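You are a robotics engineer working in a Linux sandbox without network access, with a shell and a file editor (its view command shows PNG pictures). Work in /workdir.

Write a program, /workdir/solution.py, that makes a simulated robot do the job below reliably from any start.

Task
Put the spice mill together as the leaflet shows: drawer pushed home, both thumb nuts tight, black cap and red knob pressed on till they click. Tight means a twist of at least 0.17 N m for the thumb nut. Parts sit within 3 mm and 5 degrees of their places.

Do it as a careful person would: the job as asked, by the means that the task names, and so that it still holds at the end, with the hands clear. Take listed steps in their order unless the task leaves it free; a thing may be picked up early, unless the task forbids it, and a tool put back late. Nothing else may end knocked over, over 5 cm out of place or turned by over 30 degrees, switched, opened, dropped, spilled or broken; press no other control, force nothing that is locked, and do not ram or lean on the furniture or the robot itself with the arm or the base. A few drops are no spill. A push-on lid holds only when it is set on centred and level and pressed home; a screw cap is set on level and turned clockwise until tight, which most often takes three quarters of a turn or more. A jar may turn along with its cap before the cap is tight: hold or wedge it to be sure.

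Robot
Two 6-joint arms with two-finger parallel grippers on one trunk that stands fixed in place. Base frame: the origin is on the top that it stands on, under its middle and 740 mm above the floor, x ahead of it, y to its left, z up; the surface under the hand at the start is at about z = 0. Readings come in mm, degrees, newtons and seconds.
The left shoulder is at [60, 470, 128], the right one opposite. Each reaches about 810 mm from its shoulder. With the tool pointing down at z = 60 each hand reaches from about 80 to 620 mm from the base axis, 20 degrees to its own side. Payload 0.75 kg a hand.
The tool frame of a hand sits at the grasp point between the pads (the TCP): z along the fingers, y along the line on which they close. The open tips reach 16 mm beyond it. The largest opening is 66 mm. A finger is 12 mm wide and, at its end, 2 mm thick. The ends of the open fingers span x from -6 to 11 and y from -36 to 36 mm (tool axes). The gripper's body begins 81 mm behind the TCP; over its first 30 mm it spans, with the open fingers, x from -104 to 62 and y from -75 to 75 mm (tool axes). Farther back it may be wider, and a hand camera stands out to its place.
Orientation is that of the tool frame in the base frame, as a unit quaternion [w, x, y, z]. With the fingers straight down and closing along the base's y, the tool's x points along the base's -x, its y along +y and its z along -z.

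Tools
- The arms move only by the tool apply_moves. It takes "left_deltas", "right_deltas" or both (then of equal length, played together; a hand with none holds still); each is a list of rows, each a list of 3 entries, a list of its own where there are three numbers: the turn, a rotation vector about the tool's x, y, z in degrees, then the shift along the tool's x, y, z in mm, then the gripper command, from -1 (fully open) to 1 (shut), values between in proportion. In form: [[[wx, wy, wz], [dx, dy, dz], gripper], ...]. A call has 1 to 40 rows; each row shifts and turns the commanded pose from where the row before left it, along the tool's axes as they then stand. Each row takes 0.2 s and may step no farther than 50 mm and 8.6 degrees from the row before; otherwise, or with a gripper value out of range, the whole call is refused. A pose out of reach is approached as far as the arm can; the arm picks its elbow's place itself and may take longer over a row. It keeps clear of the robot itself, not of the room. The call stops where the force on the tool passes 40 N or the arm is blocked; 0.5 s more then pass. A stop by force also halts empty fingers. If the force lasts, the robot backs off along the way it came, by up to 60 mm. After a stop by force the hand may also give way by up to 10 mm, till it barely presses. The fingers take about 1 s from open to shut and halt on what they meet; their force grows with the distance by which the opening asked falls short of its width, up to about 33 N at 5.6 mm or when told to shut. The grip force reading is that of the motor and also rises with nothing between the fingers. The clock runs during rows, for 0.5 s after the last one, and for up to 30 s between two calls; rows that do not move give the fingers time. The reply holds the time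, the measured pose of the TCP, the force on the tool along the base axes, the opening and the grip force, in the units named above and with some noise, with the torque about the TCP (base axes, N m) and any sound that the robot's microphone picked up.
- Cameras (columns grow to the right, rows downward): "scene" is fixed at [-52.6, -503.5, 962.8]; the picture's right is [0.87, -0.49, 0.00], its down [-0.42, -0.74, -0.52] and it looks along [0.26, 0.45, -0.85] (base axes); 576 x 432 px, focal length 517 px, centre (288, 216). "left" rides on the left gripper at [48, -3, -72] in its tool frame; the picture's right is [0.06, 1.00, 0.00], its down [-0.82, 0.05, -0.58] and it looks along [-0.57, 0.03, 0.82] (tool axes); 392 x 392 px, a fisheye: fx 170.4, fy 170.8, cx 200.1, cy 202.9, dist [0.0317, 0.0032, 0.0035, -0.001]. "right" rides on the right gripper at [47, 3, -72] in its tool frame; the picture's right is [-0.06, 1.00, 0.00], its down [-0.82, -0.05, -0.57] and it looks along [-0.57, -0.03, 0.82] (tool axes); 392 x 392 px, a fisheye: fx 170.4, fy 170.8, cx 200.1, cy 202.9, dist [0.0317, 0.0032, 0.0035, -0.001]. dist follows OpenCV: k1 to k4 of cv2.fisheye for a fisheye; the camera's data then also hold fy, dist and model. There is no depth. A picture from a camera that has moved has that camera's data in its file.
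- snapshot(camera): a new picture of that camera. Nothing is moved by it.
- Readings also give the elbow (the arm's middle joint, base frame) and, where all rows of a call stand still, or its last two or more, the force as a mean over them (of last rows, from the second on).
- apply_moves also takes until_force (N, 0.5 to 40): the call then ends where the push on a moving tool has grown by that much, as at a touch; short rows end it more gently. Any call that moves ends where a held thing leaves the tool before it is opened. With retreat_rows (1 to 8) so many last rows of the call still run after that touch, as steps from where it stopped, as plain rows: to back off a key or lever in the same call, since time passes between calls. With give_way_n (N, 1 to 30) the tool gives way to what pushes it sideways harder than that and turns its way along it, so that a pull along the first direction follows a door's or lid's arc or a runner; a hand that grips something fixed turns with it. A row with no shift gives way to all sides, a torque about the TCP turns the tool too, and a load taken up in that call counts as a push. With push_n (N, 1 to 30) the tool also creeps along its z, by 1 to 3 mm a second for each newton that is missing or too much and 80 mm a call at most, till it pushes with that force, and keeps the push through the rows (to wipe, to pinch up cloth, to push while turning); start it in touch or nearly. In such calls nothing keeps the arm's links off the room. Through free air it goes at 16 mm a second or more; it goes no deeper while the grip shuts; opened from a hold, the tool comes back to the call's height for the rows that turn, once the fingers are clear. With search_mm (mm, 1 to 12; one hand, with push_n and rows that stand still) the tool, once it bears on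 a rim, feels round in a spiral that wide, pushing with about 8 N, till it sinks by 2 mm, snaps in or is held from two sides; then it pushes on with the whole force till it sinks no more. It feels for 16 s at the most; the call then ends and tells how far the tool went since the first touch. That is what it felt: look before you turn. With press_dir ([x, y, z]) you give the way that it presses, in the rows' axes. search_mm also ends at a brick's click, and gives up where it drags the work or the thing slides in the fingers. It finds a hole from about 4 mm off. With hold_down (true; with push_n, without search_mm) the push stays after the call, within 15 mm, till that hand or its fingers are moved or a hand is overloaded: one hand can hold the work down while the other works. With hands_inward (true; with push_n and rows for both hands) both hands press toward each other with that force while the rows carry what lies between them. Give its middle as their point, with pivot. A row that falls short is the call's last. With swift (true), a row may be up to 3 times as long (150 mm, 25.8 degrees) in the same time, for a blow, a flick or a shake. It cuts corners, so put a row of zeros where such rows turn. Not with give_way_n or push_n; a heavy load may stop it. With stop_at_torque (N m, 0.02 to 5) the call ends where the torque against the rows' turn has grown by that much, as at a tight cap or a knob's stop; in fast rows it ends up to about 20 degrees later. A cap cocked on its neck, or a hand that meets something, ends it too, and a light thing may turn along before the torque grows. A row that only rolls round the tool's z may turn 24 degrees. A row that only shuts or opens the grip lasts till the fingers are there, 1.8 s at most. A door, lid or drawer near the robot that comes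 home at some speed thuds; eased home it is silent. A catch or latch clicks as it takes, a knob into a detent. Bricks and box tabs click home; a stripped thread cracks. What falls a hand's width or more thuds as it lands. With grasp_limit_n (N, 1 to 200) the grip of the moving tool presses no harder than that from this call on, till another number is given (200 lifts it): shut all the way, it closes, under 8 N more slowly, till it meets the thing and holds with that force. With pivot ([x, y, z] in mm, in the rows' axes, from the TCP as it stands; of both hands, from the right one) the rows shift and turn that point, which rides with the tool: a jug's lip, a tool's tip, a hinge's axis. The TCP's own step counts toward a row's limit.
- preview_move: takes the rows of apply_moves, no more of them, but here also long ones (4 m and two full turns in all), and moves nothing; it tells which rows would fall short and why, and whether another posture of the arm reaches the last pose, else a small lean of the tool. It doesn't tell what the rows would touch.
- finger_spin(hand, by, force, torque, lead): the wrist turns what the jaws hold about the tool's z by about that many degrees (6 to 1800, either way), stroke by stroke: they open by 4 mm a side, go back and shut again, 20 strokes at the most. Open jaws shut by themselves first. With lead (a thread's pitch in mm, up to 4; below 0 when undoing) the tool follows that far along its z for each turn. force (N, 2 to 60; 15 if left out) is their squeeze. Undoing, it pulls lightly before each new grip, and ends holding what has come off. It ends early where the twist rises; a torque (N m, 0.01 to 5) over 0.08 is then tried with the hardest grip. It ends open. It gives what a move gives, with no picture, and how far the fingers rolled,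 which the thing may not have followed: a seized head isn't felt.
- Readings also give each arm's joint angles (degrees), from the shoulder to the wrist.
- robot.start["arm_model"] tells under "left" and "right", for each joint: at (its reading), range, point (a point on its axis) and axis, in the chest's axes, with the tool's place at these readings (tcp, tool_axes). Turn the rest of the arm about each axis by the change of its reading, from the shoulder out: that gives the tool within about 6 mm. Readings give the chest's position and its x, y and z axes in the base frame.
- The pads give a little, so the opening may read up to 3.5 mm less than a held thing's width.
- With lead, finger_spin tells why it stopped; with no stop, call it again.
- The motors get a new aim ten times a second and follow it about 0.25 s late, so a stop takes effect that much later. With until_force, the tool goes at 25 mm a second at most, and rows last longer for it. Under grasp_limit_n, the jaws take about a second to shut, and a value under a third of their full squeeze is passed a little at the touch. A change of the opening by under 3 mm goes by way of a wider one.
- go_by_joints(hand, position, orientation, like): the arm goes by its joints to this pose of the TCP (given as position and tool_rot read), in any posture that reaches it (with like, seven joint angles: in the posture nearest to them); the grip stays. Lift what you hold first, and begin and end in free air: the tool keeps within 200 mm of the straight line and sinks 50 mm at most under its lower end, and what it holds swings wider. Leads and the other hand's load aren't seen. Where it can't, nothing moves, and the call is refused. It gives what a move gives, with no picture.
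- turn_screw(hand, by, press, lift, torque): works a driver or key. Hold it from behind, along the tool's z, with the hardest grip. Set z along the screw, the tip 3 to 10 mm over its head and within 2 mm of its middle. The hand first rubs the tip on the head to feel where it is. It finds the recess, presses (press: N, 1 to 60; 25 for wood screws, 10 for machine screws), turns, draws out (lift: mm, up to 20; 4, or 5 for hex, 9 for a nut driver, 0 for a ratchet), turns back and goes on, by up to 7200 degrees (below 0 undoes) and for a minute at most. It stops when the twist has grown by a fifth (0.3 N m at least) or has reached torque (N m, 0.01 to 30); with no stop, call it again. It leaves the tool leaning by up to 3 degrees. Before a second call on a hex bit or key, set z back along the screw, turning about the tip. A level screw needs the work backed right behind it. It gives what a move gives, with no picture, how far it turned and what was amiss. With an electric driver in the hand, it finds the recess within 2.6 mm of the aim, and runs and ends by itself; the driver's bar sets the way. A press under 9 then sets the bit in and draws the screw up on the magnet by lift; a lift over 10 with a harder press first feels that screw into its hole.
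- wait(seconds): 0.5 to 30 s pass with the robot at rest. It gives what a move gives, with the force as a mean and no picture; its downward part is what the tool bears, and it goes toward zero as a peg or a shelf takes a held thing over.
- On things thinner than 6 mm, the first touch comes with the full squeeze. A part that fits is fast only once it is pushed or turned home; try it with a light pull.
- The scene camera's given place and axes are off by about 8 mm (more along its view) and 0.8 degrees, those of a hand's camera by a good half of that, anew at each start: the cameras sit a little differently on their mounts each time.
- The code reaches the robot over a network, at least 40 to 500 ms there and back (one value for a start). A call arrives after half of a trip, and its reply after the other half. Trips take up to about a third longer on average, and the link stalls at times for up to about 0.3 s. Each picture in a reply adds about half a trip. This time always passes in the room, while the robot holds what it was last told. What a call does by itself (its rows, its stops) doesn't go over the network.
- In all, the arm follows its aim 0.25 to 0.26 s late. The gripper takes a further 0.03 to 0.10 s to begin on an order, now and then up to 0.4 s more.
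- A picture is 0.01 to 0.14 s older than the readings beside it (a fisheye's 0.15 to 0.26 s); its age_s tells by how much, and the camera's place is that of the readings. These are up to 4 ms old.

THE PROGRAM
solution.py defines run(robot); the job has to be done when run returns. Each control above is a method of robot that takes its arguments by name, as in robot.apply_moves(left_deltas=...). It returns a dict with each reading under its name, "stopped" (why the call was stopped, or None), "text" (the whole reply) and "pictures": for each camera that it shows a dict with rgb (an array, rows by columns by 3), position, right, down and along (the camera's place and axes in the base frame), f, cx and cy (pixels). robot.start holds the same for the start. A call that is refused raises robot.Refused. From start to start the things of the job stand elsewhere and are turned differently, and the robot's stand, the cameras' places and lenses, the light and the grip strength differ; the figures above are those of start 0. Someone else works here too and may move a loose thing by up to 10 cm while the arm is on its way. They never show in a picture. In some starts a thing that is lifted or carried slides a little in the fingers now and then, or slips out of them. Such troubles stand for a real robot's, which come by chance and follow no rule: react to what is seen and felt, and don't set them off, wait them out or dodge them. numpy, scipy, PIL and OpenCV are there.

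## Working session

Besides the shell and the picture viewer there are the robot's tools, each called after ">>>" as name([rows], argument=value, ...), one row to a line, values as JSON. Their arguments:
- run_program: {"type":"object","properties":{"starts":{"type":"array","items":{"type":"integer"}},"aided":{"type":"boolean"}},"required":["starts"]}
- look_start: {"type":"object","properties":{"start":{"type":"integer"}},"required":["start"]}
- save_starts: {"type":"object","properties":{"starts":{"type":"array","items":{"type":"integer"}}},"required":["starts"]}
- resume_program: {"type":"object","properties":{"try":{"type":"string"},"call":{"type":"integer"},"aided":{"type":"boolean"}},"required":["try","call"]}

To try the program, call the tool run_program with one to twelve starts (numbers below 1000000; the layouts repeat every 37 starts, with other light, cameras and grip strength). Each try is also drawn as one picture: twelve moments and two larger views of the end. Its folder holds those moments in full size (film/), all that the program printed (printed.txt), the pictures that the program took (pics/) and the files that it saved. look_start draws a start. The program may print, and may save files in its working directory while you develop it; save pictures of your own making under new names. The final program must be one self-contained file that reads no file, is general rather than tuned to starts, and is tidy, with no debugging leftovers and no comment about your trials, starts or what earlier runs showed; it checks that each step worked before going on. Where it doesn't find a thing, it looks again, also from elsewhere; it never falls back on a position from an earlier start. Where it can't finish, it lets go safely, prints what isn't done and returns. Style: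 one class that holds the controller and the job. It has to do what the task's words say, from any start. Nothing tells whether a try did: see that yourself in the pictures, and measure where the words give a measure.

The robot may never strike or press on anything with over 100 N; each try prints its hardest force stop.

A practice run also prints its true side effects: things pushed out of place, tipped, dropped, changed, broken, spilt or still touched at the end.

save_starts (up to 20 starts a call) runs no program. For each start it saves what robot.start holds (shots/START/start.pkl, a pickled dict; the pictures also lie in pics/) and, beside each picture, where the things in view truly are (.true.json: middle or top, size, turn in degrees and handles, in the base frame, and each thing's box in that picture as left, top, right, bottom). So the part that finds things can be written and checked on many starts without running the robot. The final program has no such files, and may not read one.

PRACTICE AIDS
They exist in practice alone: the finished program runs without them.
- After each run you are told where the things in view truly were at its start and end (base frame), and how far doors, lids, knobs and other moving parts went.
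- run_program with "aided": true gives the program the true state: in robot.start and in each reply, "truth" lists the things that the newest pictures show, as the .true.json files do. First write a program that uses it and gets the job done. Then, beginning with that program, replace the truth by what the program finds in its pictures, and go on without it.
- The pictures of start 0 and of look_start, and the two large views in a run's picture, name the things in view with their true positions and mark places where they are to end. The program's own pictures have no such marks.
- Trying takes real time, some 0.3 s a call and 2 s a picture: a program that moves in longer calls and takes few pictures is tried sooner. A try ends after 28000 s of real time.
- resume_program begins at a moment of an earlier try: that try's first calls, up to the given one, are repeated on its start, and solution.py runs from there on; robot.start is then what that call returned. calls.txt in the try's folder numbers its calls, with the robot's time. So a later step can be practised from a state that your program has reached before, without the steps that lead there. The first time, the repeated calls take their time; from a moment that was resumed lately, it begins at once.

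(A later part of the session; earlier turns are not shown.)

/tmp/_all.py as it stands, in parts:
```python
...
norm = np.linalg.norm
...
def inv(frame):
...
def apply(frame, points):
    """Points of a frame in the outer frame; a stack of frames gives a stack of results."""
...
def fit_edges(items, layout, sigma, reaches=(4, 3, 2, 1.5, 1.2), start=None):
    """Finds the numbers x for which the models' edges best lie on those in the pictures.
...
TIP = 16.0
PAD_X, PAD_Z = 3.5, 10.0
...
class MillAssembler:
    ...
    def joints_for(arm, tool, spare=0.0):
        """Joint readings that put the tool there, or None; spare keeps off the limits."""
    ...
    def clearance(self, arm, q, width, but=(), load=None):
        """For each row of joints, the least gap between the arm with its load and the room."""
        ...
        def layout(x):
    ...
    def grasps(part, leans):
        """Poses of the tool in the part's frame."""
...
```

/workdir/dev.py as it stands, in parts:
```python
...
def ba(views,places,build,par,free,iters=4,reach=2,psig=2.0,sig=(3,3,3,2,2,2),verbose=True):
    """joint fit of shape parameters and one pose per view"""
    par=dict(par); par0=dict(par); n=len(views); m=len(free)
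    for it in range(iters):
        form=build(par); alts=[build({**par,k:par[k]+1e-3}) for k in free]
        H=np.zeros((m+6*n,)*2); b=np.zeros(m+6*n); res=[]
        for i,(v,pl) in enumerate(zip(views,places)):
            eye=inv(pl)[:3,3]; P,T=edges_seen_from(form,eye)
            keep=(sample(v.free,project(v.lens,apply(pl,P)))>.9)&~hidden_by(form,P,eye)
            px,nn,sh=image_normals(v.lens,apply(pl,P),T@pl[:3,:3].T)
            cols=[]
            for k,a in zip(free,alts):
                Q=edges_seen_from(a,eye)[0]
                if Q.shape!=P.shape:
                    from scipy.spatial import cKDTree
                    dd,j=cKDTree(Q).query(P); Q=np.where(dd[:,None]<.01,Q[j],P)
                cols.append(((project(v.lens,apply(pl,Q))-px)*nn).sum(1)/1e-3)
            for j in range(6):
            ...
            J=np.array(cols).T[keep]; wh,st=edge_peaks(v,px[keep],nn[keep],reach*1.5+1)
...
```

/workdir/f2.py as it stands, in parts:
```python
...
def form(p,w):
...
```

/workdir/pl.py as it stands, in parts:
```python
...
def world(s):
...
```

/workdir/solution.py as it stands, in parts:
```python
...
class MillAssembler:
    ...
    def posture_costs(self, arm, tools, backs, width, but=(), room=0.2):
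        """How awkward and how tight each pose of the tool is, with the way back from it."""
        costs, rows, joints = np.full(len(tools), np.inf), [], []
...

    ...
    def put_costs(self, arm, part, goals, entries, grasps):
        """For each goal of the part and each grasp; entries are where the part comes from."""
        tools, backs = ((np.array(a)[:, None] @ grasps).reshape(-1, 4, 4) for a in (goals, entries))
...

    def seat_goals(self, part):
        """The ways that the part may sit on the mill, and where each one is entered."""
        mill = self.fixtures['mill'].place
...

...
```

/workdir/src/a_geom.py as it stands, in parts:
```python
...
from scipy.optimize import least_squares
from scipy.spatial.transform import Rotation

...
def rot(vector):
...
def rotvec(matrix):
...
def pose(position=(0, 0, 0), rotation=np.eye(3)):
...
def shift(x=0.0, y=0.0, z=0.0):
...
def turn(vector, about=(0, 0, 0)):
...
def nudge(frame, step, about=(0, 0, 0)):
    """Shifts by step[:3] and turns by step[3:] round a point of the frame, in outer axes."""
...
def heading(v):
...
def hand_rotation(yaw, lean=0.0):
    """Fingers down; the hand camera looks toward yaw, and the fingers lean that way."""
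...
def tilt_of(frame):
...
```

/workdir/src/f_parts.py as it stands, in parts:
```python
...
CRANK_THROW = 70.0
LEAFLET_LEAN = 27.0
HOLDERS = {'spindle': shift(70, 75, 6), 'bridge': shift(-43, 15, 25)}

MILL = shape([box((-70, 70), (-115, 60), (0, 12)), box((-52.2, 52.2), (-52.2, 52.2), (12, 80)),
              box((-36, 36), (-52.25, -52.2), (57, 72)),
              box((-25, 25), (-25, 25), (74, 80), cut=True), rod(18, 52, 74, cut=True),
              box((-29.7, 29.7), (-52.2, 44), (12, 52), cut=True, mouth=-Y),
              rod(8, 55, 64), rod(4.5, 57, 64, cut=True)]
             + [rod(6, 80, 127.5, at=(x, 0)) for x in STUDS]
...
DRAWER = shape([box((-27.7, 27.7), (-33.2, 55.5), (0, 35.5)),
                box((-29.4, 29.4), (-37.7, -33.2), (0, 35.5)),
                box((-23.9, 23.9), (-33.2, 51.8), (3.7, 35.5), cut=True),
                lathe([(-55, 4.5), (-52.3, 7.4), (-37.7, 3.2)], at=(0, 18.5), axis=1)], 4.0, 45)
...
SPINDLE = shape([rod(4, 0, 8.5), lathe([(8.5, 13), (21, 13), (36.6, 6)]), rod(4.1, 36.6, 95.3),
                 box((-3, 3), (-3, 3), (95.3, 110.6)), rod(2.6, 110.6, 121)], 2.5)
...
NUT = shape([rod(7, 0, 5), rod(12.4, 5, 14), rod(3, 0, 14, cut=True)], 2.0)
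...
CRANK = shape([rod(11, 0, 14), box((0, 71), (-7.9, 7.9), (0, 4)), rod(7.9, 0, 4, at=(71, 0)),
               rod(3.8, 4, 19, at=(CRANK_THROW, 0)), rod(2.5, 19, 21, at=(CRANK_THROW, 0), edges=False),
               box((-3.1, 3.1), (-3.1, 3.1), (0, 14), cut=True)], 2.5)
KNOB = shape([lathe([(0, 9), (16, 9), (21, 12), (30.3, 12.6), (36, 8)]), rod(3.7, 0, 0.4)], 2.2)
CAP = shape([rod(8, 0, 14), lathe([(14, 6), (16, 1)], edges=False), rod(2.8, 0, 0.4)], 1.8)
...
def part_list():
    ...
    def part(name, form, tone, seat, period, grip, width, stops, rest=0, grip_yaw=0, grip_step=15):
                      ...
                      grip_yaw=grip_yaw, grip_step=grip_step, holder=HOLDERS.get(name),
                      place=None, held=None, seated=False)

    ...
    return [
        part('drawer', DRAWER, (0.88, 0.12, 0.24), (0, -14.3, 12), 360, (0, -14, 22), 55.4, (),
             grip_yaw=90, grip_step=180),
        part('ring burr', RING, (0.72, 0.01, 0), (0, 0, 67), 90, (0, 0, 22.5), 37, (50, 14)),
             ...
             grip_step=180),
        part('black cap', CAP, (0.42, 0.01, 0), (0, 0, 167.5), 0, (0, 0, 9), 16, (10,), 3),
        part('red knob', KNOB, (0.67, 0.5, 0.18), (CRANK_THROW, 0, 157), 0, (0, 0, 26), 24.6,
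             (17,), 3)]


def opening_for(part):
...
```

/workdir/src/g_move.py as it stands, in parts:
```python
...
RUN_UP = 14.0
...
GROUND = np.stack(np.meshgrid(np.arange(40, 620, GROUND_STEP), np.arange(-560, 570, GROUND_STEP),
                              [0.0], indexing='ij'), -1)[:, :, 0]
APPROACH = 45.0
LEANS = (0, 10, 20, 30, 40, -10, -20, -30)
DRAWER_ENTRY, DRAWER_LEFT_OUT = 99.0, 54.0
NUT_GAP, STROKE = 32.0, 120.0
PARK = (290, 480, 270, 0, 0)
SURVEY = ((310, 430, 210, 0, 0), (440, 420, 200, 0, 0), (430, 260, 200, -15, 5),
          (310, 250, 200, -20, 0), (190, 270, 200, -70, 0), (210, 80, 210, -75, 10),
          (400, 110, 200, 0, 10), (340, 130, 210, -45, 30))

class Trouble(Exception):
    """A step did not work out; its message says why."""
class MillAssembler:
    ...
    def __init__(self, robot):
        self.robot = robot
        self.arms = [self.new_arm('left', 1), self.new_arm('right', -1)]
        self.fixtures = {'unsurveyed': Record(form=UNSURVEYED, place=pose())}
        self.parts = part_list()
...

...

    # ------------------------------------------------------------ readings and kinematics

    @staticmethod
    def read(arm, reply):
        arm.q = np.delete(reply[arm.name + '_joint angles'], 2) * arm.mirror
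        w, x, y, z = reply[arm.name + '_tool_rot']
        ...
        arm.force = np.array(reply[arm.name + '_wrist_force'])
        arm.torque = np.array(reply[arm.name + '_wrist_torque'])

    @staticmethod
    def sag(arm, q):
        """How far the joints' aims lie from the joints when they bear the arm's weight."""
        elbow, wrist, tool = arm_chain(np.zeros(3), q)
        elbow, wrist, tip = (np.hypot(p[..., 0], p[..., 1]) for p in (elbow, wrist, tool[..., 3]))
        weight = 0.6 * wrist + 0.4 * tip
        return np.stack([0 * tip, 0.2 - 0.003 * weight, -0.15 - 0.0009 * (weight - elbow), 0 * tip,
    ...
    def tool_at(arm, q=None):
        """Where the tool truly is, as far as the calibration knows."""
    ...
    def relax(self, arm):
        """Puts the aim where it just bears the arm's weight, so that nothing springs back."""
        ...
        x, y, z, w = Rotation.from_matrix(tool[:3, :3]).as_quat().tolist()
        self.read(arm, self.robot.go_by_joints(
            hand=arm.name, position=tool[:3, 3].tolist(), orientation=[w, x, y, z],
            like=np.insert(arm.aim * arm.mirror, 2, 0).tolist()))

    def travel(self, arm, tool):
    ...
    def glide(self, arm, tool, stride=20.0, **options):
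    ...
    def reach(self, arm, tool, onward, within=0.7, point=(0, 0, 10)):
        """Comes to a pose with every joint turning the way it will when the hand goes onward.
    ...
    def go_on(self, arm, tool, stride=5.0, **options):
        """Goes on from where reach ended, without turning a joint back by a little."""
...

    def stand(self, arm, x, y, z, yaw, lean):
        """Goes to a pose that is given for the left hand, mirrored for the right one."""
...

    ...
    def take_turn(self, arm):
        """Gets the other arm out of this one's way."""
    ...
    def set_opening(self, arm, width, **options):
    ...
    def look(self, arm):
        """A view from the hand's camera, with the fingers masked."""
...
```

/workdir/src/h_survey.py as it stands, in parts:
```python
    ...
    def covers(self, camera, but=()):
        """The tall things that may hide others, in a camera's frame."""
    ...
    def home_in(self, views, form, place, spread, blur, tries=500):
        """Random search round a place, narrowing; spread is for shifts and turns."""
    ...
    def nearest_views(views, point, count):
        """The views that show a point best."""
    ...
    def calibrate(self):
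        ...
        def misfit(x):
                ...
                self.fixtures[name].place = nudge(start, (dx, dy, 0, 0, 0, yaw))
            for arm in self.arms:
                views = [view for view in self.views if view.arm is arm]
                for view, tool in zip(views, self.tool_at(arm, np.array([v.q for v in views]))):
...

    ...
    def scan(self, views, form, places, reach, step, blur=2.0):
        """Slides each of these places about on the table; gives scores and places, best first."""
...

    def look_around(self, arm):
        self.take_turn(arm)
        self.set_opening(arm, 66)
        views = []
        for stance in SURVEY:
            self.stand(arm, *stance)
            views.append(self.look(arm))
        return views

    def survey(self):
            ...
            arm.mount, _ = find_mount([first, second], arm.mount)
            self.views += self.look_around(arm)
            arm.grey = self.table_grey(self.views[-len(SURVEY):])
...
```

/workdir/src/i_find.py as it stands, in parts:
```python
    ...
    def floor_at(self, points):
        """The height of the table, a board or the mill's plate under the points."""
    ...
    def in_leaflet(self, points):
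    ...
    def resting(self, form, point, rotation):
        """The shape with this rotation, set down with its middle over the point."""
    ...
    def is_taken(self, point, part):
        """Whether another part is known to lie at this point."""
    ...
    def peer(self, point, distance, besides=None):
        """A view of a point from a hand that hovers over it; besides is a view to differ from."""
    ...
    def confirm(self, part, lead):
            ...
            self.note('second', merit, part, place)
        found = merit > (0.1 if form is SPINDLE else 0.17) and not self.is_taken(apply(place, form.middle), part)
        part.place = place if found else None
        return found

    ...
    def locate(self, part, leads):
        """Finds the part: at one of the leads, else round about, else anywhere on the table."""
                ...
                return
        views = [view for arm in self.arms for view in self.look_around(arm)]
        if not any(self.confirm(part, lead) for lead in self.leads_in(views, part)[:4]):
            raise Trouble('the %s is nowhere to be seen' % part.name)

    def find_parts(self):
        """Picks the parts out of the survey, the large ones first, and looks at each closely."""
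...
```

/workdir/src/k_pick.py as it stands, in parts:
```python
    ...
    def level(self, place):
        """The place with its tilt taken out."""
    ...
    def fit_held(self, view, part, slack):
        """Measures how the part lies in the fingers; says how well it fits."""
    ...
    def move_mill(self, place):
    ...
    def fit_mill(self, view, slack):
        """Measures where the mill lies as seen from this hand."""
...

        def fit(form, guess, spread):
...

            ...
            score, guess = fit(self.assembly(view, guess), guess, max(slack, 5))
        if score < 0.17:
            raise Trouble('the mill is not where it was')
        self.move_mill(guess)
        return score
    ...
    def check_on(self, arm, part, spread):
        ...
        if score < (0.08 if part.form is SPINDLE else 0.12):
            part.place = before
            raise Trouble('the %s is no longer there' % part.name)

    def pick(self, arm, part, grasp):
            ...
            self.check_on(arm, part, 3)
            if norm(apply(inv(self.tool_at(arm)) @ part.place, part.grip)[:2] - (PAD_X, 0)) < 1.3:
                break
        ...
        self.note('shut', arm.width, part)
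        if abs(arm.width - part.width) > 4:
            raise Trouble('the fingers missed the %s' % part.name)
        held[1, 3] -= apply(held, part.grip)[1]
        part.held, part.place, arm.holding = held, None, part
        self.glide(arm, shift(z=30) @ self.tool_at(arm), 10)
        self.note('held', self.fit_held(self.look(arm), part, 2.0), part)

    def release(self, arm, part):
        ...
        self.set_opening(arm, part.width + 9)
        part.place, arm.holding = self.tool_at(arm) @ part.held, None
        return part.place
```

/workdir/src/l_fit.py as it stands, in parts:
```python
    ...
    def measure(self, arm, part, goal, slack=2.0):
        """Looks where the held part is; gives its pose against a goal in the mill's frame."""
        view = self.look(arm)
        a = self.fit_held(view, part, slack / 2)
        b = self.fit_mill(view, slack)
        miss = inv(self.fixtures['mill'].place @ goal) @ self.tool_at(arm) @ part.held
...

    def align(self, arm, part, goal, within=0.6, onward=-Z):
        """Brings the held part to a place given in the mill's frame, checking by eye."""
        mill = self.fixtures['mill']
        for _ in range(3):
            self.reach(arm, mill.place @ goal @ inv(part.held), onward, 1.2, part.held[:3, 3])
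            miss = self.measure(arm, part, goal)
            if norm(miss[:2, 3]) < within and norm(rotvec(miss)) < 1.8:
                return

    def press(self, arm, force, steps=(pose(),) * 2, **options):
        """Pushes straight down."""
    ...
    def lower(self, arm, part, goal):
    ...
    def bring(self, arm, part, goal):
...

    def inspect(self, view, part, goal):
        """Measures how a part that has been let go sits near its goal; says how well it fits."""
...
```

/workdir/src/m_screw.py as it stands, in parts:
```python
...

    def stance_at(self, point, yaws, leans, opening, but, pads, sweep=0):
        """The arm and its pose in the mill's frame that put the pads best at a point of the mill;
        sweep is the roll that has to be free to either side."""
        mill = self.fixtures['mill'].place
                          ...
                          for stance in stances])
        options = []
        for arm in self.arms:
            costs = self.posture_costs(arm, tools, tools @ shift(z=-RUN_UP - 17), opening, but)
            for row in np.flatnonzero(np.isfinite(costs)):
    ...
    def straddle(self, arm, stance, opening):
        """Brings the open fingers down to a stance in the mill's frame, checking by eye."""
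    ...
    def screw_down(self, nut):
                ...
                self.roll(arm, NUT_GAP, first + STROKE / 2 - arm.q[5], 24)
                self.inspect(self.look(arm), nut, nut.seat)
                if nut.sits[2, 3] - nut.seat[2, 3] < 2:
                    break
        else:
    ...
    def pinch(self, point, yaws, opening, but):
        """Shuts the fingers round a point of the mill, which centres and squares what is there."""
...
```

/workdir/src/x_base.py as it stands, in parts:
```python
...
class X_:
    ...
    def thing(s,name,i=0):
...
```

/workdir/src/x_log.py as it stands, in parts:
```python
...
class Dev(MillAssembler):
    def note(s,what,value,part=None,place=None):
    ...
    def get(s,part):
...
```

```bash
cd /workdir && python3 - <<'EOF'
from pl import *
for s in range(37):
    have={t['name'] for t in layout(s)}
    miss=[n for n in ['spice mill body','mill works board','mill crank board','spice mill leaflet']+KINDS if n not in have]
    if miss: print(s,miss,[t['name'] for t in layout(s)])
for s in (6,11):
    m=world(s); d=m.parts[0]; arm=m.arms[0]
    print(s,[(p.name,apply(inv(d.place),apply(p.place,p.form.middle)).round()) for p in m.parts[1:] if norm((p.place-d.place)[:2,3])<130])
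    for g in m.grasps(d,(0,20,-20)):
        T=d.place@g; q=m.joints_for(arm,T)
        if q is None: print('  noq'); continue
        print('  ',q.round(),[(n,round(m.clearance(arm,q[None],66,[u for u in list(m.fixtures.values())+m.parts if u is not t])[0],1)) for n,t in list(m.fixtures.items())+[(p.name,p) for p in m.parts] if m.clearance(arm,q[None],66,[u for u in list(m.fixtures.values())+m.parts if u is not t])[0]<5])
EOF
```

```text
15 ['spice mill leaflet', 'mill crank'] ['spice mill body', 'mill drawer', 'ring burr', 'burr spindle', 'copper hopper', 'mill bridge', 'spacer collar', 'thumb nut', 'thumb nut', 'spindle cap', 'crank knob', 'shipping label', 'label feeder', 'mill crank board', 'marmalade jar', 'mill works board']
32 ['mill works board', 'spice mill leaflet'] ['spice mill body', 'mill drawer', 'ring burr', 'burr spindle', 'copper hopper', 'mill bridge', 'spacer collar', 'mill crank', 'thumb nut', 'thumb nut', 'spindle cap', 'crank knob', 'shipping label', 'label feeder', 'mill crank board', 'marmalade jar']
6 []
   [-50.  17. 106.   0.  57. 127.] [('works board', np.float64(-0.6))]
   [-49.  18. 105.   0.  57. -52.] [('works board', np.float64(-0.6))]
   [-42.  26.  95. -15.  74. 140.] [('works board', np.float64(-1.7))]
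   [-58.  13. 116.  25.  44. -78.] [('works board', np.float64(-1.7))]
   [-59.  13. 116.  26.  44. 100.] [('mill', np.float64(4.0)), ('works board', np.float64(-1.6))]
   [-42.  27.  94. -14.  75. -39.] [('works board', np.float64(-1.6))]
11 []
   [-60.  10. 117.   0.  53. 122.] [('works board', np.float64(-0.5))]
   [-59.  11. 116.   0.  53. -57.] [('works board', np.float64(-0.5))]
   [-51.  18. 107. -16.  69. 139.] [('works board', np.float64(-0.4))]
   [-70.   7. 124.  27.  44. -87.] [('works board', np.float64(-0.5))]
   [-71.   7. 125.  27.  44.  92.] [('works board', np.float64(-0.5))]
   [-50.  19. 106. -16.  69. -41.] [('works board', np.float64(-0.4))]
```

```bash
cd /workdir && cp -r src src_bak_1315 && python3 - <<'EOF'
import re
def sub(f,a,b,n=1):
    s=open(f).read(); assert s.count(a)>=1,(f,a); open(f,'w').write(s.replace(a,b) if n==0 else s.replace(a,b,n))
# ---- parts
f='src/f_parts.py'
sub(f,"""                      place=None, held=None, seated=False)""","""                      place=None, held=None, move=None, lost=False, seated=False, done=False)""")
sub(f,"""(0, -14.3, 12), 360, (0, -14, 22), 55.4, (),
             grip_yaw=90, grip_step=180),""","""(0, -14.3, 12), 360, (0, -14, 25), 55.4, (),
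             grip_yaw=90, grip_step=360),""")
sub(f,"""        part('black cap', CAP, (0.42, 0.01, 0), (0, 0, 167.5), 0, (0, 0, 9), 16, (10,), 3),
        part('red knob', KNOB, (0.67, 0.5, 0.18), (CRANK_THROW, 0, 157), 0, (0, 0, 26), 24.6,
             (17,), 3)]""","""        part('red knob', KNOB, (0.67, 0.5, 0.18), (CRANK_THROW, 0, 157), 0, (0, 0, 26), 24.6,
             (17,), 3),
        part('black cap', CAP, (0.42, 0.01, 0), (0, 0, 167.5), 0, (0, 0, 9), 16, (10,), 3)]""")
sub(f,"LEAFLET_LEAN = 27.0\n","DRAWER_NOSE, DRAWER_KNOB = np.array([0, 55.5, 0]), np.array([0, -55, 18.5])\nLEAFLET_LEAN = 27.0\n")
sub('src/a_geom.py',"from scipy.spatial.transform","from scipy.spatial import cKDTree\nfrom scipy.spatial.transform")
# ---- move
f='src/g_move.py'
sub(f,"""LEANS = (0, 10, 20, 30, 40, -10, -20, -30)
""","""LEANS = (0, 10, 20, 30, 40, -10, -20, -30)
STEEP_LEANS = LEANS + (45, 50, -40, -45, -50)
""")
sub(f,"""        self.robot = robot
""","""        self.robot = robot
        self.clicked = self.mill_lost = False
""")
sub(f,"""    @staticmethod
    def read(arm, reply):
""","""    def read(self, arm, reply):
""")
sub(f,"""        arm.torque = np.array(reply[arm.name + '_wrist_torque'])
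""","""        arm.torque = np.array(reply[arm.name + '_wrist_torque'])
        self.clicked |= any(word in str(reply.get('heard')) for word in ('snap', 'click'))
        part = arm.holding
        if part is not None and arm.grip == 1 and arm.width < max(part.width - 8, 2.5):
            part.place, part.lost, arm.holding = self.tool_at(arm) @ part.held, True, None
            arm.aim = arm.q
            raise Trouble('the %s slipped out of the fingers' % part.name)
""")
sub(f,"""        self.read(arm, self.robot.go_by_joints(
            hand=arm.name, position=tool[:3, 3].tolist(), orientation=[w, x, y, z],
            like=np.insert(arm.aim * arm.mirror, 2, 0).tolist()))
""","""        try:
            reply = self.robot.go_by_joints(
                hand=arm.name, position=tool[:3, 3].tolist(), orientation=[w, x, y, z],
                like=np.insert(arm.aim * arm.mirror, 2, 0).tolist())
        except self.robot.Refused:
            return
        self.read(arm, reply)
""")
sub(f,"""    def stand(self, arm, x, y, z, yaw, lean):""","""    def lift(self, arm, height=30):
        \"\"\"Takes the hand straight up; where the arm ends before that, back along the fingers.\"\"\"
        tool = shift(z=height) @ self.tool_at(arm)
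        if self.joints_for(arm, tool) is None:
            tool = self.tool_at(arm) @ shift(z=-height)
        self.glide(arm, tool, 10)

    def stand(self, arm, x, y, z, yaw, lean):""")
# ---- survey
f='src/h_survey.py'
sub(f,"""    def look_around(self, arm):
        self.take_turn(arm)
        self.set_opening(arm, 66)
        views = []
        for stance in SURVEY:
            self.stand(arm, *stance)
""","""    def look_around(self, arm, height):
        self.take_turn(arm)
        self.set_opening(arm, 66)
        views = []
        for x, y, yaw, lean in SURVEY:
            self.stand(arm, x, y, height + 10 * (x < 350), yaw, lean)
""")
sub(f,"self.look_around(arm)","self.look_around(arm, 200)")
sub('src/g_move.py',"""SURVEY = ((310, 430, 210, 0, 0), (440, 420, 200, 0, 0), (430, 260, 200, -15, 5),
          (310, 250, 200, -20, 0), (190, 270, 200, -70, 0), (210, 80, 210, -75, 10),
          (400, 110, 200, 0, 10), (340, 130, 210, -45, 30))""","""SURVEY = ((310, 430, 0, 0), (440, 420, 0, 0), (430, 260, -15, 5), (310, 250, -20, 0),
          (190, 270, -70, 0), (210, 80, -75, 10), (400, 110, 0, 10), (340, 130, -45, 30))""")
f='src/i_find.py'
sub(f,"""        for arm in self.arms:
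            costs = self.posture_costs(arm, tools, tools @ shift(z=-15), 66, room=15)""","""        for arm in self.free_arms():
            costs = self.posture_costs(arm, tools, tools @ shift(z=-15), 66, room=15)""")
sub(f,"""        views = [view for arm in self.arms for view in self.look_around(arm)]
""","""        height = 200 + 30 * self.part(SPINDLE).seated
        views = [view for arm in self.free_arms() for view in self.look_around(arm, height)]
""")
sub(f,"""        found = merit > (0.1 if form is SPINDLE else 0.17) and not self.is_taken(apply(place, form.middle), part)
        part.place = place if found else None
""","""        found = (merit > (0.1 if form is SPINDLE else 0.17)
                 and not self.is_taken(apply(place, form.middle), part))
        part.place, part.lost = place if found else None, not found
""")
sub('src/g_move.py',"""    # ------------------------------------------------------------ readings and kinematics
""","""    def part(self, form):
        return next(part for part in self.parts if part.form is form)

    def free_arms(self):
        return [arm for arm in self.arms if arm.holding is None]

    # ------------------------------------------------------------ readings and kinematics
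""")
s=open(f).read()
s+='''
    def find_mill(self):
        """Finds the mill again after it has been moved."""
        mill = self.fixtures['mill']
        arm = max(self.free_arms(), key=lambda arm: arm.side * mill.place[1, 3])
        views = self.nearest_views(self.look_around(arm, 240), apply(mill.place, 40 * Z), 4)
        start = self.level(mill.place)
        start[2, 3] = 0
        places = [start @ turn(Z * yaw) for yaw in range(-32, 33, 8)]
        found = [self.home_in(views, MILL, place, np.array([3, 3, 0, 0, 0, 3]), 2.0, 200)
                 for _, place in self.scan(views, MILL, places, 115, 5)[:4]]
        self.move_mill(max(found, key=lambda entry: entry[1])[0])
        self.fit_mill(self.peer(apply(mill.place, 130 * Z), 90), 8)
        self.mill_lost = False
'''
open(f,'w').write(s)
EOF
cat > src/j_plan.py <<'EOF'

    # ------------------------------------------------------------ choosing a grasp

    def posture_costs(self, arm, tools, backs, width, but=(), room=0.2):
        """How awkward and how tight each pose of the tool is, with the way back from it."""
        costs, rows, joints = np.full(len(tools), np.inf), [], []
        for row in np.flatnonzero(tools[:, 2, 2] < -0.6):
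            near = self.joints_for(arm, tools[row], 3.0)
            far = None if near is None else self.joints_for(arm, backs[row], 3.0)
            if far is not None and np.abs(far - near).max() < 60:
                rows.append(row)
                joints.append([near, (2 * near + far) / 3, far])
        if rows:
            q = np.array(joints)
            gaps = self.clearance(arm, q.reshape(-1, 6), width, but).reshape(-1, 3).min(1)
            awkward = (np.maximum(q[..., 2] - 135, 0) / 12 + np.maximum(q[..., 4] - 108, 0) / 8
                       + np.maximum(25 - q[..., 4], 0) / 8 + np.maximum(48 - q[..., 2], 0) / 10
                       + np.maximum(np.abs(q[..., 5]) - 140, 0) / 20) ** 2
            tight = 0.5 * np.maximum(3.5 - gaps, 0) ** 2 + 0.05 * np.maximum(12 - gaps, 0)
            costs[rows] = np.where(gaps > room, awkward.max(1) + tight, np.inf)
        return costs + (np.degrees(np.arccos(np.clip(-tools[:, 2, 2], -1, 1))) / 25) ** 2

    def grasps(self, part, place, leans):
        """Poses of the tool in the part's frame, raised where the tips would touch the floor."""
        yaws = range(part.grip_yaw, part.grip_yaw + 360, part.grip_step)
        tools = np.array([place @ pose(part.grip, hand_rotation(yaw, lean)) @ shift(-PAD_X, 0, -PAD_Z)
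                          for lean in leans for yaw in yaws])
        half = opening_for(part) / 2
        tips = apply(tools, [(x, y, TIP) for x in (-1.1, 8.5)
                             for y in (-half - 6, -half, half, half + 6)])
        tools[:, 2, 3] += np.clip(2 - (tips[..., 2] - self.floor_at(tips)).min(1), 0, 5.5).round()
        return inv(place) @ tools

    def pick_costs(self, arm, part, place, grasps):
        tools = place @ grasps
        kept, part.place = part.place, place
        costs = self.posture_costs(arm, tools, tools @ shift(z=-APPROACH), opening_for(part))
        part.place = kept
        return costs + (tools[:, 2, 1] / 0.25) ** 2

    def put_costs(self, arm, part, goals, entries, grasps):
        """For each goal of the part and each grasp; entries are where the part comes from."""
        tools, backs = ((np.array(a)[:, None] @ grasps).reshape(-1, 4, 4) for a in (goals, entries))
        _, first, index = np.unique(np.round(tools.reshape(-1, 16) + 0.00123, 2), axis=0,
                                    return_index=True, return_inverse=True)
        costs = self.posture_costs(arm, tools[first], backs[first], part.width + 7, [part])
        return costs[index].reshape(len(goals), -1)

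    def seat_goals(self, part):
        """The ways that the part may sit on the mill, and where each one is entered."""
        mill = self.fixtures['mill'].place
        if part.form is DRAWER:
            return ([mill @ part.seat @ shift(y=-DRAWER_LEFT_OUT)],
                    [mill @ part.seat @ shift(0, -DRAWER_ENTRY, 6)])
        goals = [mill @ part.seat @ turn(Z * yaw) for yaw in range(0, 360, part.period or 15)]
        return goals, [goal @ shift(z=part.stops[0] + 12) for goal in goals]

    def best_move(self, part, goals, entries, later=0.0):
        """The cheapest arm, grasp and goal for taking the part to one of the goals;
        later is what each goal costs afterwards."""
        best = Record(cost=np.inf)
        grasps = self.grasps(part, part.place, STEEP_LEANS if tilt_of(part.place) > 35 else LEANS)
        for arm in self.arms:
            picks = self.pick_costs(arm, part, part.place, grasps)
            rows = np.flatnonzero(picks < picks.min() + 12)[:4000 // len(goals) * 4]
            if len(rows):
                costs = self.put_costs(arm, part, goals, entries, grasps[rows]) + picks[rows]
                costs = costs + np.reshape(later, (-1, 1))
                goal, grasp = np.unravel_index(costs.argmin(), costs.shape)
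                if costs.min() < best.cost:
                    best = Record(cost=costs.min(), arm=arm, grasp=grasps[rows[grasp]],
                                  goal=goals[goal], final=False)
        return best

    def free_places(self, part, rotations, most):
        """Places on the table or the crank board where the part, so turned, has room."""
        form, mill = part.form, self.fixtures['mill'].place
        spots = GROUND[30:135:11, 70:305:11].reshape(-1, 3)
        spots = spots[(self.floor_at(spots) < 11) & ~self.in_leaflet(spots + 30 * X)]
        if part.form is not DRAWER and not self.part(DRAWER).seated:
            spots = spots[norm(spots - apply(mill, -150 * Y), axis=1) > 70 + form.reach]
        things = [thing for thing in list(self.fixtures.values()) + self.parts
                  if thing is not part and thing.place is not None]
        taken = cKDTree(np.vstack([apply(thing.place, thing.form.points) for thing in things])[:, :2])
        outline = np.stack(np.meshgrid(*np.linspace(form.low, form.high, 5).T), -1).reshape(-1, 3)
        floors = self.floor_at(spots)[:, None] * Z
        places = np.vstack([pose(spots + floors) @ self.resting(form, 0 * Z, rotation)
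                            for rotation in rotations])
        room = taken.query(apply(places, outline)[..., :2], distance_upper_bound=30)[0].min(1)
        worth = np.minimum(room, 30) + self.random.uniform(0, 12, len(room))
        return [places[k] for k in np.argsort(-worth) if room[k] > 12][:most]

    def relay_move(self, part):
        """The best move to a free place from which the part can be taken to its seat."""
        period = part.period or 30
        places = self.free_places(part, [rot(Z * yaw) for yaw in range(0, period, 30)],
                                  20 + part.grip_step // 2)
        if not places:
            return Record(cost=np.inf)
        later, grasps = np.full(len(places), np.inf), self.grasps(part, places[0], LEANS)
        for arm in self.arms:
            seats = self.put_costs(arm, part, *self.seat_goals(part), grasps).min(0)
            rows = np.argsort(seats)[:min(40, np.isfinite(seats).sum())]
            if len(rows):
                later = np.minimum(later, [
                    (self.pick_costs(arm, part, place, grasps[rows]) + seats[rows]).min()
                    for place in places])
        rows = np.argsort(later)[:max(12, part.grip_step // 3)]
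        goals = [places[row] @ turn(Z * yaw) for row in rows for yaw in range(0, 360, period)]
        move = self.best_move(part, goals, shift(z=40) @ np.array(goals),
                              2 * np.repeat(later[rows], 360 // period))
        move.cost = move.cost / 2 + 3
        return move

    def aside_move(self, arm, part, grasp):
        """The best move to a free place with this grasp, leaving the part as upright as can be."""
        rotations = [hand_rotation(yaw, lean) @ grasp[:3, :3].T
                     for yaw in range(0, 360, 30) for lean in range(-50, 51, 5)]
        least = min(tilt_of(rotation) for rotation in rotations)
        goals = self.free_places(part, [r for r in rotations if tilt_of(r) < least + 6], 400)
        if not goals:
            return Record(cost=np.inf)
        costs = self.put_costs(arm, part, goals, shift(z=40) @ np.array(goals), grasp[None])[:, 0]
        costs = costs + [tilt_of(goal) / 4 for goal in goals]
        return Record(cost=costs.min(), arm=arm, grasp=grasp, goal=goals[costs.argmin()], final=False)

    def tumble_move(self, part):
        """A move that turns a part which lies on its head by about a quarter turn."""
        lean = tilt_of(part.place) - 42
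        grasps, moves = self.grasps(part, part.place, (lean, -lean)), [Record(cost=np.inf)]
        for arm in self.arms:
            picks = self.pick_costs(arm, part, part.place, grasps)
            for row in np.argsort(picks)[:min(3, np.isfinite(picks).sum())]:
                moves.append(self.aside_move(arm, part, grasps[row]))
                moves[-1].cost += picks[row]
        return min(moves, key=lambda move: move.cost)

    def plan(self, part):
        """The part's next move: to its seat, or to a place from which that goes better."""
        move = self.best_move(part, *self.seat_goals(part))
        if np.isfinite(move.cost):
            move.goal, move.final = inv(self.fixtures['mill'].place) @ move.goal, True
        if move.cost > 4.5 and part.form is not SPINDLE:
            move = min(move, self.relay_move(part), key=lambda move: move.cost)
        if np.isinf(move.cost) and tilt_of(part.place) > 60:
            move = self.tumble_move(part)
        if np.isinf(move.cost):
            raise Trouble('no hand gets a hold of the %s' % part.name)
        self.note('plan', (move.cost, move.arm.name, move.final, np.degrees(np.arcsin(-move.grasp[2, 0]))))
        return move

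    def share_out_nuts(self):
        """Gives each thumb nut the stud that it gets to best."""
        nuts = [part for part in self.parts if part.form is NUT]
        costs = []
        for _ in range(2):
            nuts[0].seat, nuts[1].seat = nuts[1].seat, nuts[0].seat
            costs.append(sum(min(self.best_move(nut, *self.seat_goals(nut)).cost, 8) for nut in nuts))
        if costs[0] < costs[1]:
            nuts[0].seat, nuts[1].seat = nuts[1].seat, nuts[0].seat
EOF
python3 - <<'EOF'
def sub(f,a,b,n=1):
    s=open(f).read(); assert s.count(a)>=1,(f,a); open(f,'w').write(s.replace(a,b) if n==0 else s.replace(a,b,n))
f='/workdir/src/k_pick.py'
sub(f,"""        if score < 0.17:
            raise""","""        if score < 0.17:
            self.mill_lost = True
            raise""")
sub(f,"""            part.place = before
            raise""","""            part.place, part.lost = before, True
            raise""")
sub(f,"""            if norm(apply(inv(self.tool_at(arm)) @ part.place, part.grip)[:2] - (PAD_X, 0)) < 1.3:""","""            if norm((inv(self.tool_at(arm)) @ part.place @ grasp)[:2, 3]) < 1.3:""")
sub(f,"""        if abs(arm.width - part.width) > 4:
            raise""","""        if abs(arm.width - part.width) > 4:
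            part.lost = True
            raise""")
sub(f,"""        self.glide(arm, shift(z=30) @ self.tool_at(arm), 10)
        self.note('held', self.fit_held(self.look(arm), part, 2.0), part)
""","""        self.lift(arm, 30 if part.holder is None else 45)
        score = self.fit_held(self.look(arm), part, 2.0)
        self.note('held', score, part)
""")
sub(f,"""        part.place, arm.holding = self.tool_at(arm) @ part.held, None
        return part.place
""","""        part.place, arm.holding = self.tool_at(arm) @ part.held, None

    def set_down(self, arm, part, goal):
        self.travel(arm, shift(z=40) @ goal @ inv(part.held))
        self.fit_held(self.look(arm), part, 2.0)
        self.reach(arm, shift(z=14) @ goal @ inv(part.held), -Z, 2.0)
        self.go_on(arm, shift(z=-3) @ goal @ inv(part.held))
        self.release(arm, part)
        part.lost = True
        self.lift(arm, 40)

    def fetch(self, part):
        \"\"\"Gets the part into a hand that can put it on the mill; gives that arm and the goal.\"\"\"
        for _ in range(5):
            if not any(arm.holding is part for arm in self.arms):
                if part.lost:
                    self.look_for(part)
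                part.move = self.plan(part)
                self.pick(part.move.arm, part, part.move.grasp)
            if part.move.final:
                return part.move.arm, part.move.goal
            self.set_down(part.move.arm, part, part.move.goal)
        raise Trouble('the %s does not come to lie well' % part.name)
""")
sub('/workdir/src/i_find.py',"""    def find_parts(self):""","""    def look_for(self, part):
        \"\"\"Finds a part that has been let go or moved, beginning where it was last.\"\"\"
        leads = []
        if part.place is not None:
            leads = [self.resting(part.form, apply(part.place, part.form.middle), part.place[:3, :3])]
        self.locate(part, leads)

    def find_parts(self):""")
f='/workdir/src/l_fit.py'
sub(f,'''    def align(self, arm, part, goal, within=0.6, onward=-Z):
        """Brings the held part to a place given in the mill's frame, checking by eye."""
        mill = self.fixtures['mill']
        for _ in range(3):
            self.reach(arm, mill.place @ goal @ inv(part.held), onward, 1.2, part.held[:3, 3])
            miss = self.measure(arm, part, goal)
            if norm(miss[:2, 3]) < within and norm(rotvec(miss)) < 1.8:
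                return
''','''    def align(self, arm, part, goal, within, onward=-Z, point=0 * Z):
        """Brings a point of the held part in line with a goal in the mill's frame, by eye."""
        mill = self.fixtures['mill']
        for _ in range(3):
            self.reach(arm, mill.place @ goal @ inv(part.held), mill.place[:3, :3] @ onward, 1.2,
                       apply(part.held, point))
            miss = self.measure(arm, part, goal)
            if norm(np.cross(apply(miss, point) - point, onward)) < within and norm(rotvec(miss)) < 1.8:
                return
''')
s=open(f).read(); s=s[:s.index("    def inspect(")]
s+='''    def inspect(self, view, part, goal, reach=6):
        """Measures how a part sits near its goal on the mill; gives how far it stands out."""
        part.sits, part.seated = goal, True
        self.fit_mill(view, 3)
        mill, out = self.fixtures['mill'].place, -Y if part.form is DRAWER else Z
        back, item = inv(view.camera) @ mill, (view, part.form, self.covers(view.camera, [part]))
        found = max((fit_edges([item], lambda x: [back @ nudge(goal, x)],
                               np.r_[1 + 0.5 * reach * np.abs(out), 1.5, 1.5, 5], (2, 1.5, 1.2, 1.2),
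                               np.r_[way * out, 0, 0, 0]) for way in range(0, reach + 1, 3)),
                    key=lambda fit: fit.score - 0.006 * min(abs(fit.x[:3] @ out), 6))
        part.sits = nudge(goal, found.x)
        self.move_mill(mill)
        self.note('inspect', (found.score, found.x), part)
        return (part.sits - part.seat)[:3, 3] @ out

    def leave(self, arm, part, goal):
        """Lets go of a part on the mill and looks at it from above."""
        self.release(arm, part)
        part.sits, part.seated = goal, True
        self.lift(arm)
        return self.inspect(self.look(arm), part, goal)
'''
open(f,'w').write(s)
sub(f,"""        a = self.fit_held(view, part, slack / 2)
        b = self.fit_mill(view, slack)""","""        a = self.fit_held(view, part, slack / 2)
        b = self.fit_mill(view, slack)""")
f='/workdir/src/m_screw.py'
sub(f,'''    def stance_at(self, point, yaws, leans, opening, but, pads, sweep=0):
        """The arm and its pose in the mill's frame that put the pads best at a point of the mill;
        sweep is the roll that has to be free to either side."""''','''    def stance_at(self, point, yaws, leans, opening, but, pads, sweep=0, back=None):
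        """The arm and its pose in the mill's frame that put the pads best at a point of the mill.

        sweep is the roll that has to be free to either side; back is the way from the point to
        where the hand comes from, if that is not along the fingers.
        """''')
sub(f,"""        options = []
        for arm in self.arms:
            costs = self.posture_costs(arm, tools, tools @ shift(z=-RUN_UP - 17), opening, but)""","""        backs = tools @ shift(z=-RUN_UP - 17) if back is None else pose(mill[:3, :3] @ back) @ tools
        options = []
        for arm in self.arms:
            costs = self.posture_costs(arm, tools, backs, opening, but)""")
sub(f,"""                self.inspect(self.look(arm), nut, nut.seat)
                if nut.sits[2, 3] - nut.seat[2, 3] < 2:
                    break""","""                if self.inspect(self.look(arm), nut, nut.seat) < 2:
                    break""")
EOF
cat > src/n_drawer.py <<'EOF'

    # ------------------------------------------------------------ the drawer

    def clear_the_way(self, part):
        """Moves a part aside if it lies where the drawer has to pass."""
        if part.lost:
            self.look_for(part)
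        x, y, z = apply(inv(self.fixtures['mill'].place) @ part.place, part.form.points).T
        if np.any((np.abs(x) < 35) & (y > -190) & (y < -50) & (z > 16)):
            move = self.relay_move(part)
            if np.isfinite(move.cost):
                self.pick(move.arm, part, move.grasp)
                self.set_down(move.arm, part, move.goal)

    def slide_in(self, drawer):
        """Slides the drawer into its slot, nose first, as far as the fingers have room."""
        arm, goal = self.fetch(drawer)
        mill = self.fixtures['mill']
        entry = drawer.seat @ shift(0, -DRAWER_ENTRY, 2) @ turn(-3 * X, DRAWER_NOSE)
        self.travel(arm, mill.place @ shift(0, -RUN_UP, 25) @ entry @ inv(drawer.held))
        self.measure(arm, drawer, entry, 5)
        self.align(arm, drawer, entry, 1.0, Y, DRAWER_NOSE)
        for step in (shift(y=16) @ entry, goal @ shift(z=1.2)):
            self.go_on(arm, mill.place @ step @ inv(drawer.held))
            if self.measure(arm, drawer, step, 4)[1, 3] < -7:
                self.glide(arm, mill.place @ shift(y=-8) @ entry @ inv(drawer.held), 10)
                raise Trouble('the drawer does not go into its slot')
        self.leave(arm, drawer, goal)

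    def drawer_gap(self, drawer):
        """Looks how far the drawer stands out."""
        knob = apply(self.fixtures['mill'].place @ drawer.seat, DRAWER_KNOB)
        return self.inspect(self.peer(knob, 75), drawer, drawer.seat, 63)

    def push_home(self, drawer):
        """Pushes on the drawer's knob with the shut fingers."""
        mill, gap = self.fixtures['mill'], (drawer.seat - drawer.sits)[1, 3]
        for beyond in (5, 9, 13):
            arm, stance = self.stance_at(apply(drawer.seat, DRAWER_KNOB - 5 * Y), range(0, 181, 15),
                                         LEANS, 0, [drawer], (PAD_X, 0, 6), back=-(gap + 25) * Y)
            start = shift(y=-gap - 11) @ stance
            self.take_turn(arm)
            self.set_opening(arm, 0)
            self.travel(arm, mill.place @ shift(0, -RUN_UP, 30) @ start)
            self.fit_mill(self.look(arm), 5)
            self.reach(arm, mill.place @ start, mill.place[:3, 1], 1.2)
            self.go_on(arm, mill.place @ shift(y=beyond) @ stance)
            self.note('pushed', ((inv(mill.place @ stance) @ self.tool_at(arm))[:3, 3], arm.force))
            self.relax(arm)
            self.glide(arm, mill.place @ shift(0, -25, 20) @ stance, 10)
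            gap = self.drawer_gap(drawer)
            if gap < 2:
                return
        raise Trouble('the drawer does not go home')
EOF
cat > src/p_job.py <<'EOF'

    # ------------------------------------------------------------ the job

    def push_till_click(self, arm, forces):
        for force in forces:
            if not self.clicked:
                self.press(arm, force, [pose()] * 12)

    def set_on(self, part):
        """Puts a part on the mill from above; the knob and the cap are pressed till they click."""
        arm, goal = self.fetch(part)
        self.bring(arm, part, goal)
        self.clicked = False
        self.lower(arm, part, goal)
        if part.form is KNOB or part.form is CAP:
            self.push_till_click(arm, (9, 15, 22))
            part.done = self.clicked
        if self.leave(arm, part, goal) > part.rest + 4.5:
            part.seated = False
            raise Trouble('the %s does not sit right' % part.name)

    def press_home(self, part):
        """Presses on top of a part with the shut fingers till it clicks."""
        top = apply(part.sits, part.form.high * Z)
        arm, stance = self.stance_at(top + 2 * Z, range(0, 360, 30), (0, 10, 20), 0, [part],
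                                     (PAD_X, 0, TIP))
        self.clicked = False
        self.straddle(arm, stance, 0)
        self.push_till_click(arm, (12, 20, 30))
        self.lift(arm)
        if not self.clicked:
            raise Trouble('the %s does not click' % part.name)

    def square_crank(self):
        """Turns the crank back to its mark by its knob, if it has moved off."""
        crank, knob = self.part(CRANK), self.part(KNOB)
        view = self.peer(apply(crank.place, 35 * X), 70)
        for _ in range(3):
            self.inspect(view, crank, self.level(crank.sits))
            yaw = heading(crank.sits[:3, 0])
            knob.sits = turn(Z * yaw) @ shift(CRANK_THROW, 0, knob.seat[2, 3])
            self.move_mill(self.fixtures['mill'].place)
            if abs(yaw) < 2:
                return
            opening = min(40 + 2.5 * abs(yaw), 66)
            self.pinch((CRANK_THROW, 0, knob.seat[2, 3] + 26), (0, 180), opening, [knob])
            crank.sits, knob.sits = turn(-Z * yaw) @ crank.sits, turn(-Z * yaw) @ knob.sits
            view = self.peer(apply(self.fixtures['mill'].place @ crank.sits, 35 * X), 70)
        raise Trouble('the crank does not stay at its mark')

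    def install(self, part):
        """Does the leaflet's step for a part, or what is left of it."""
        form = part.form
        if not part.seated:
            if form is CRANK and not self.free_arms() < self.arms:
                pass
        part.done = True
EOF
```

```text
(no output)
```

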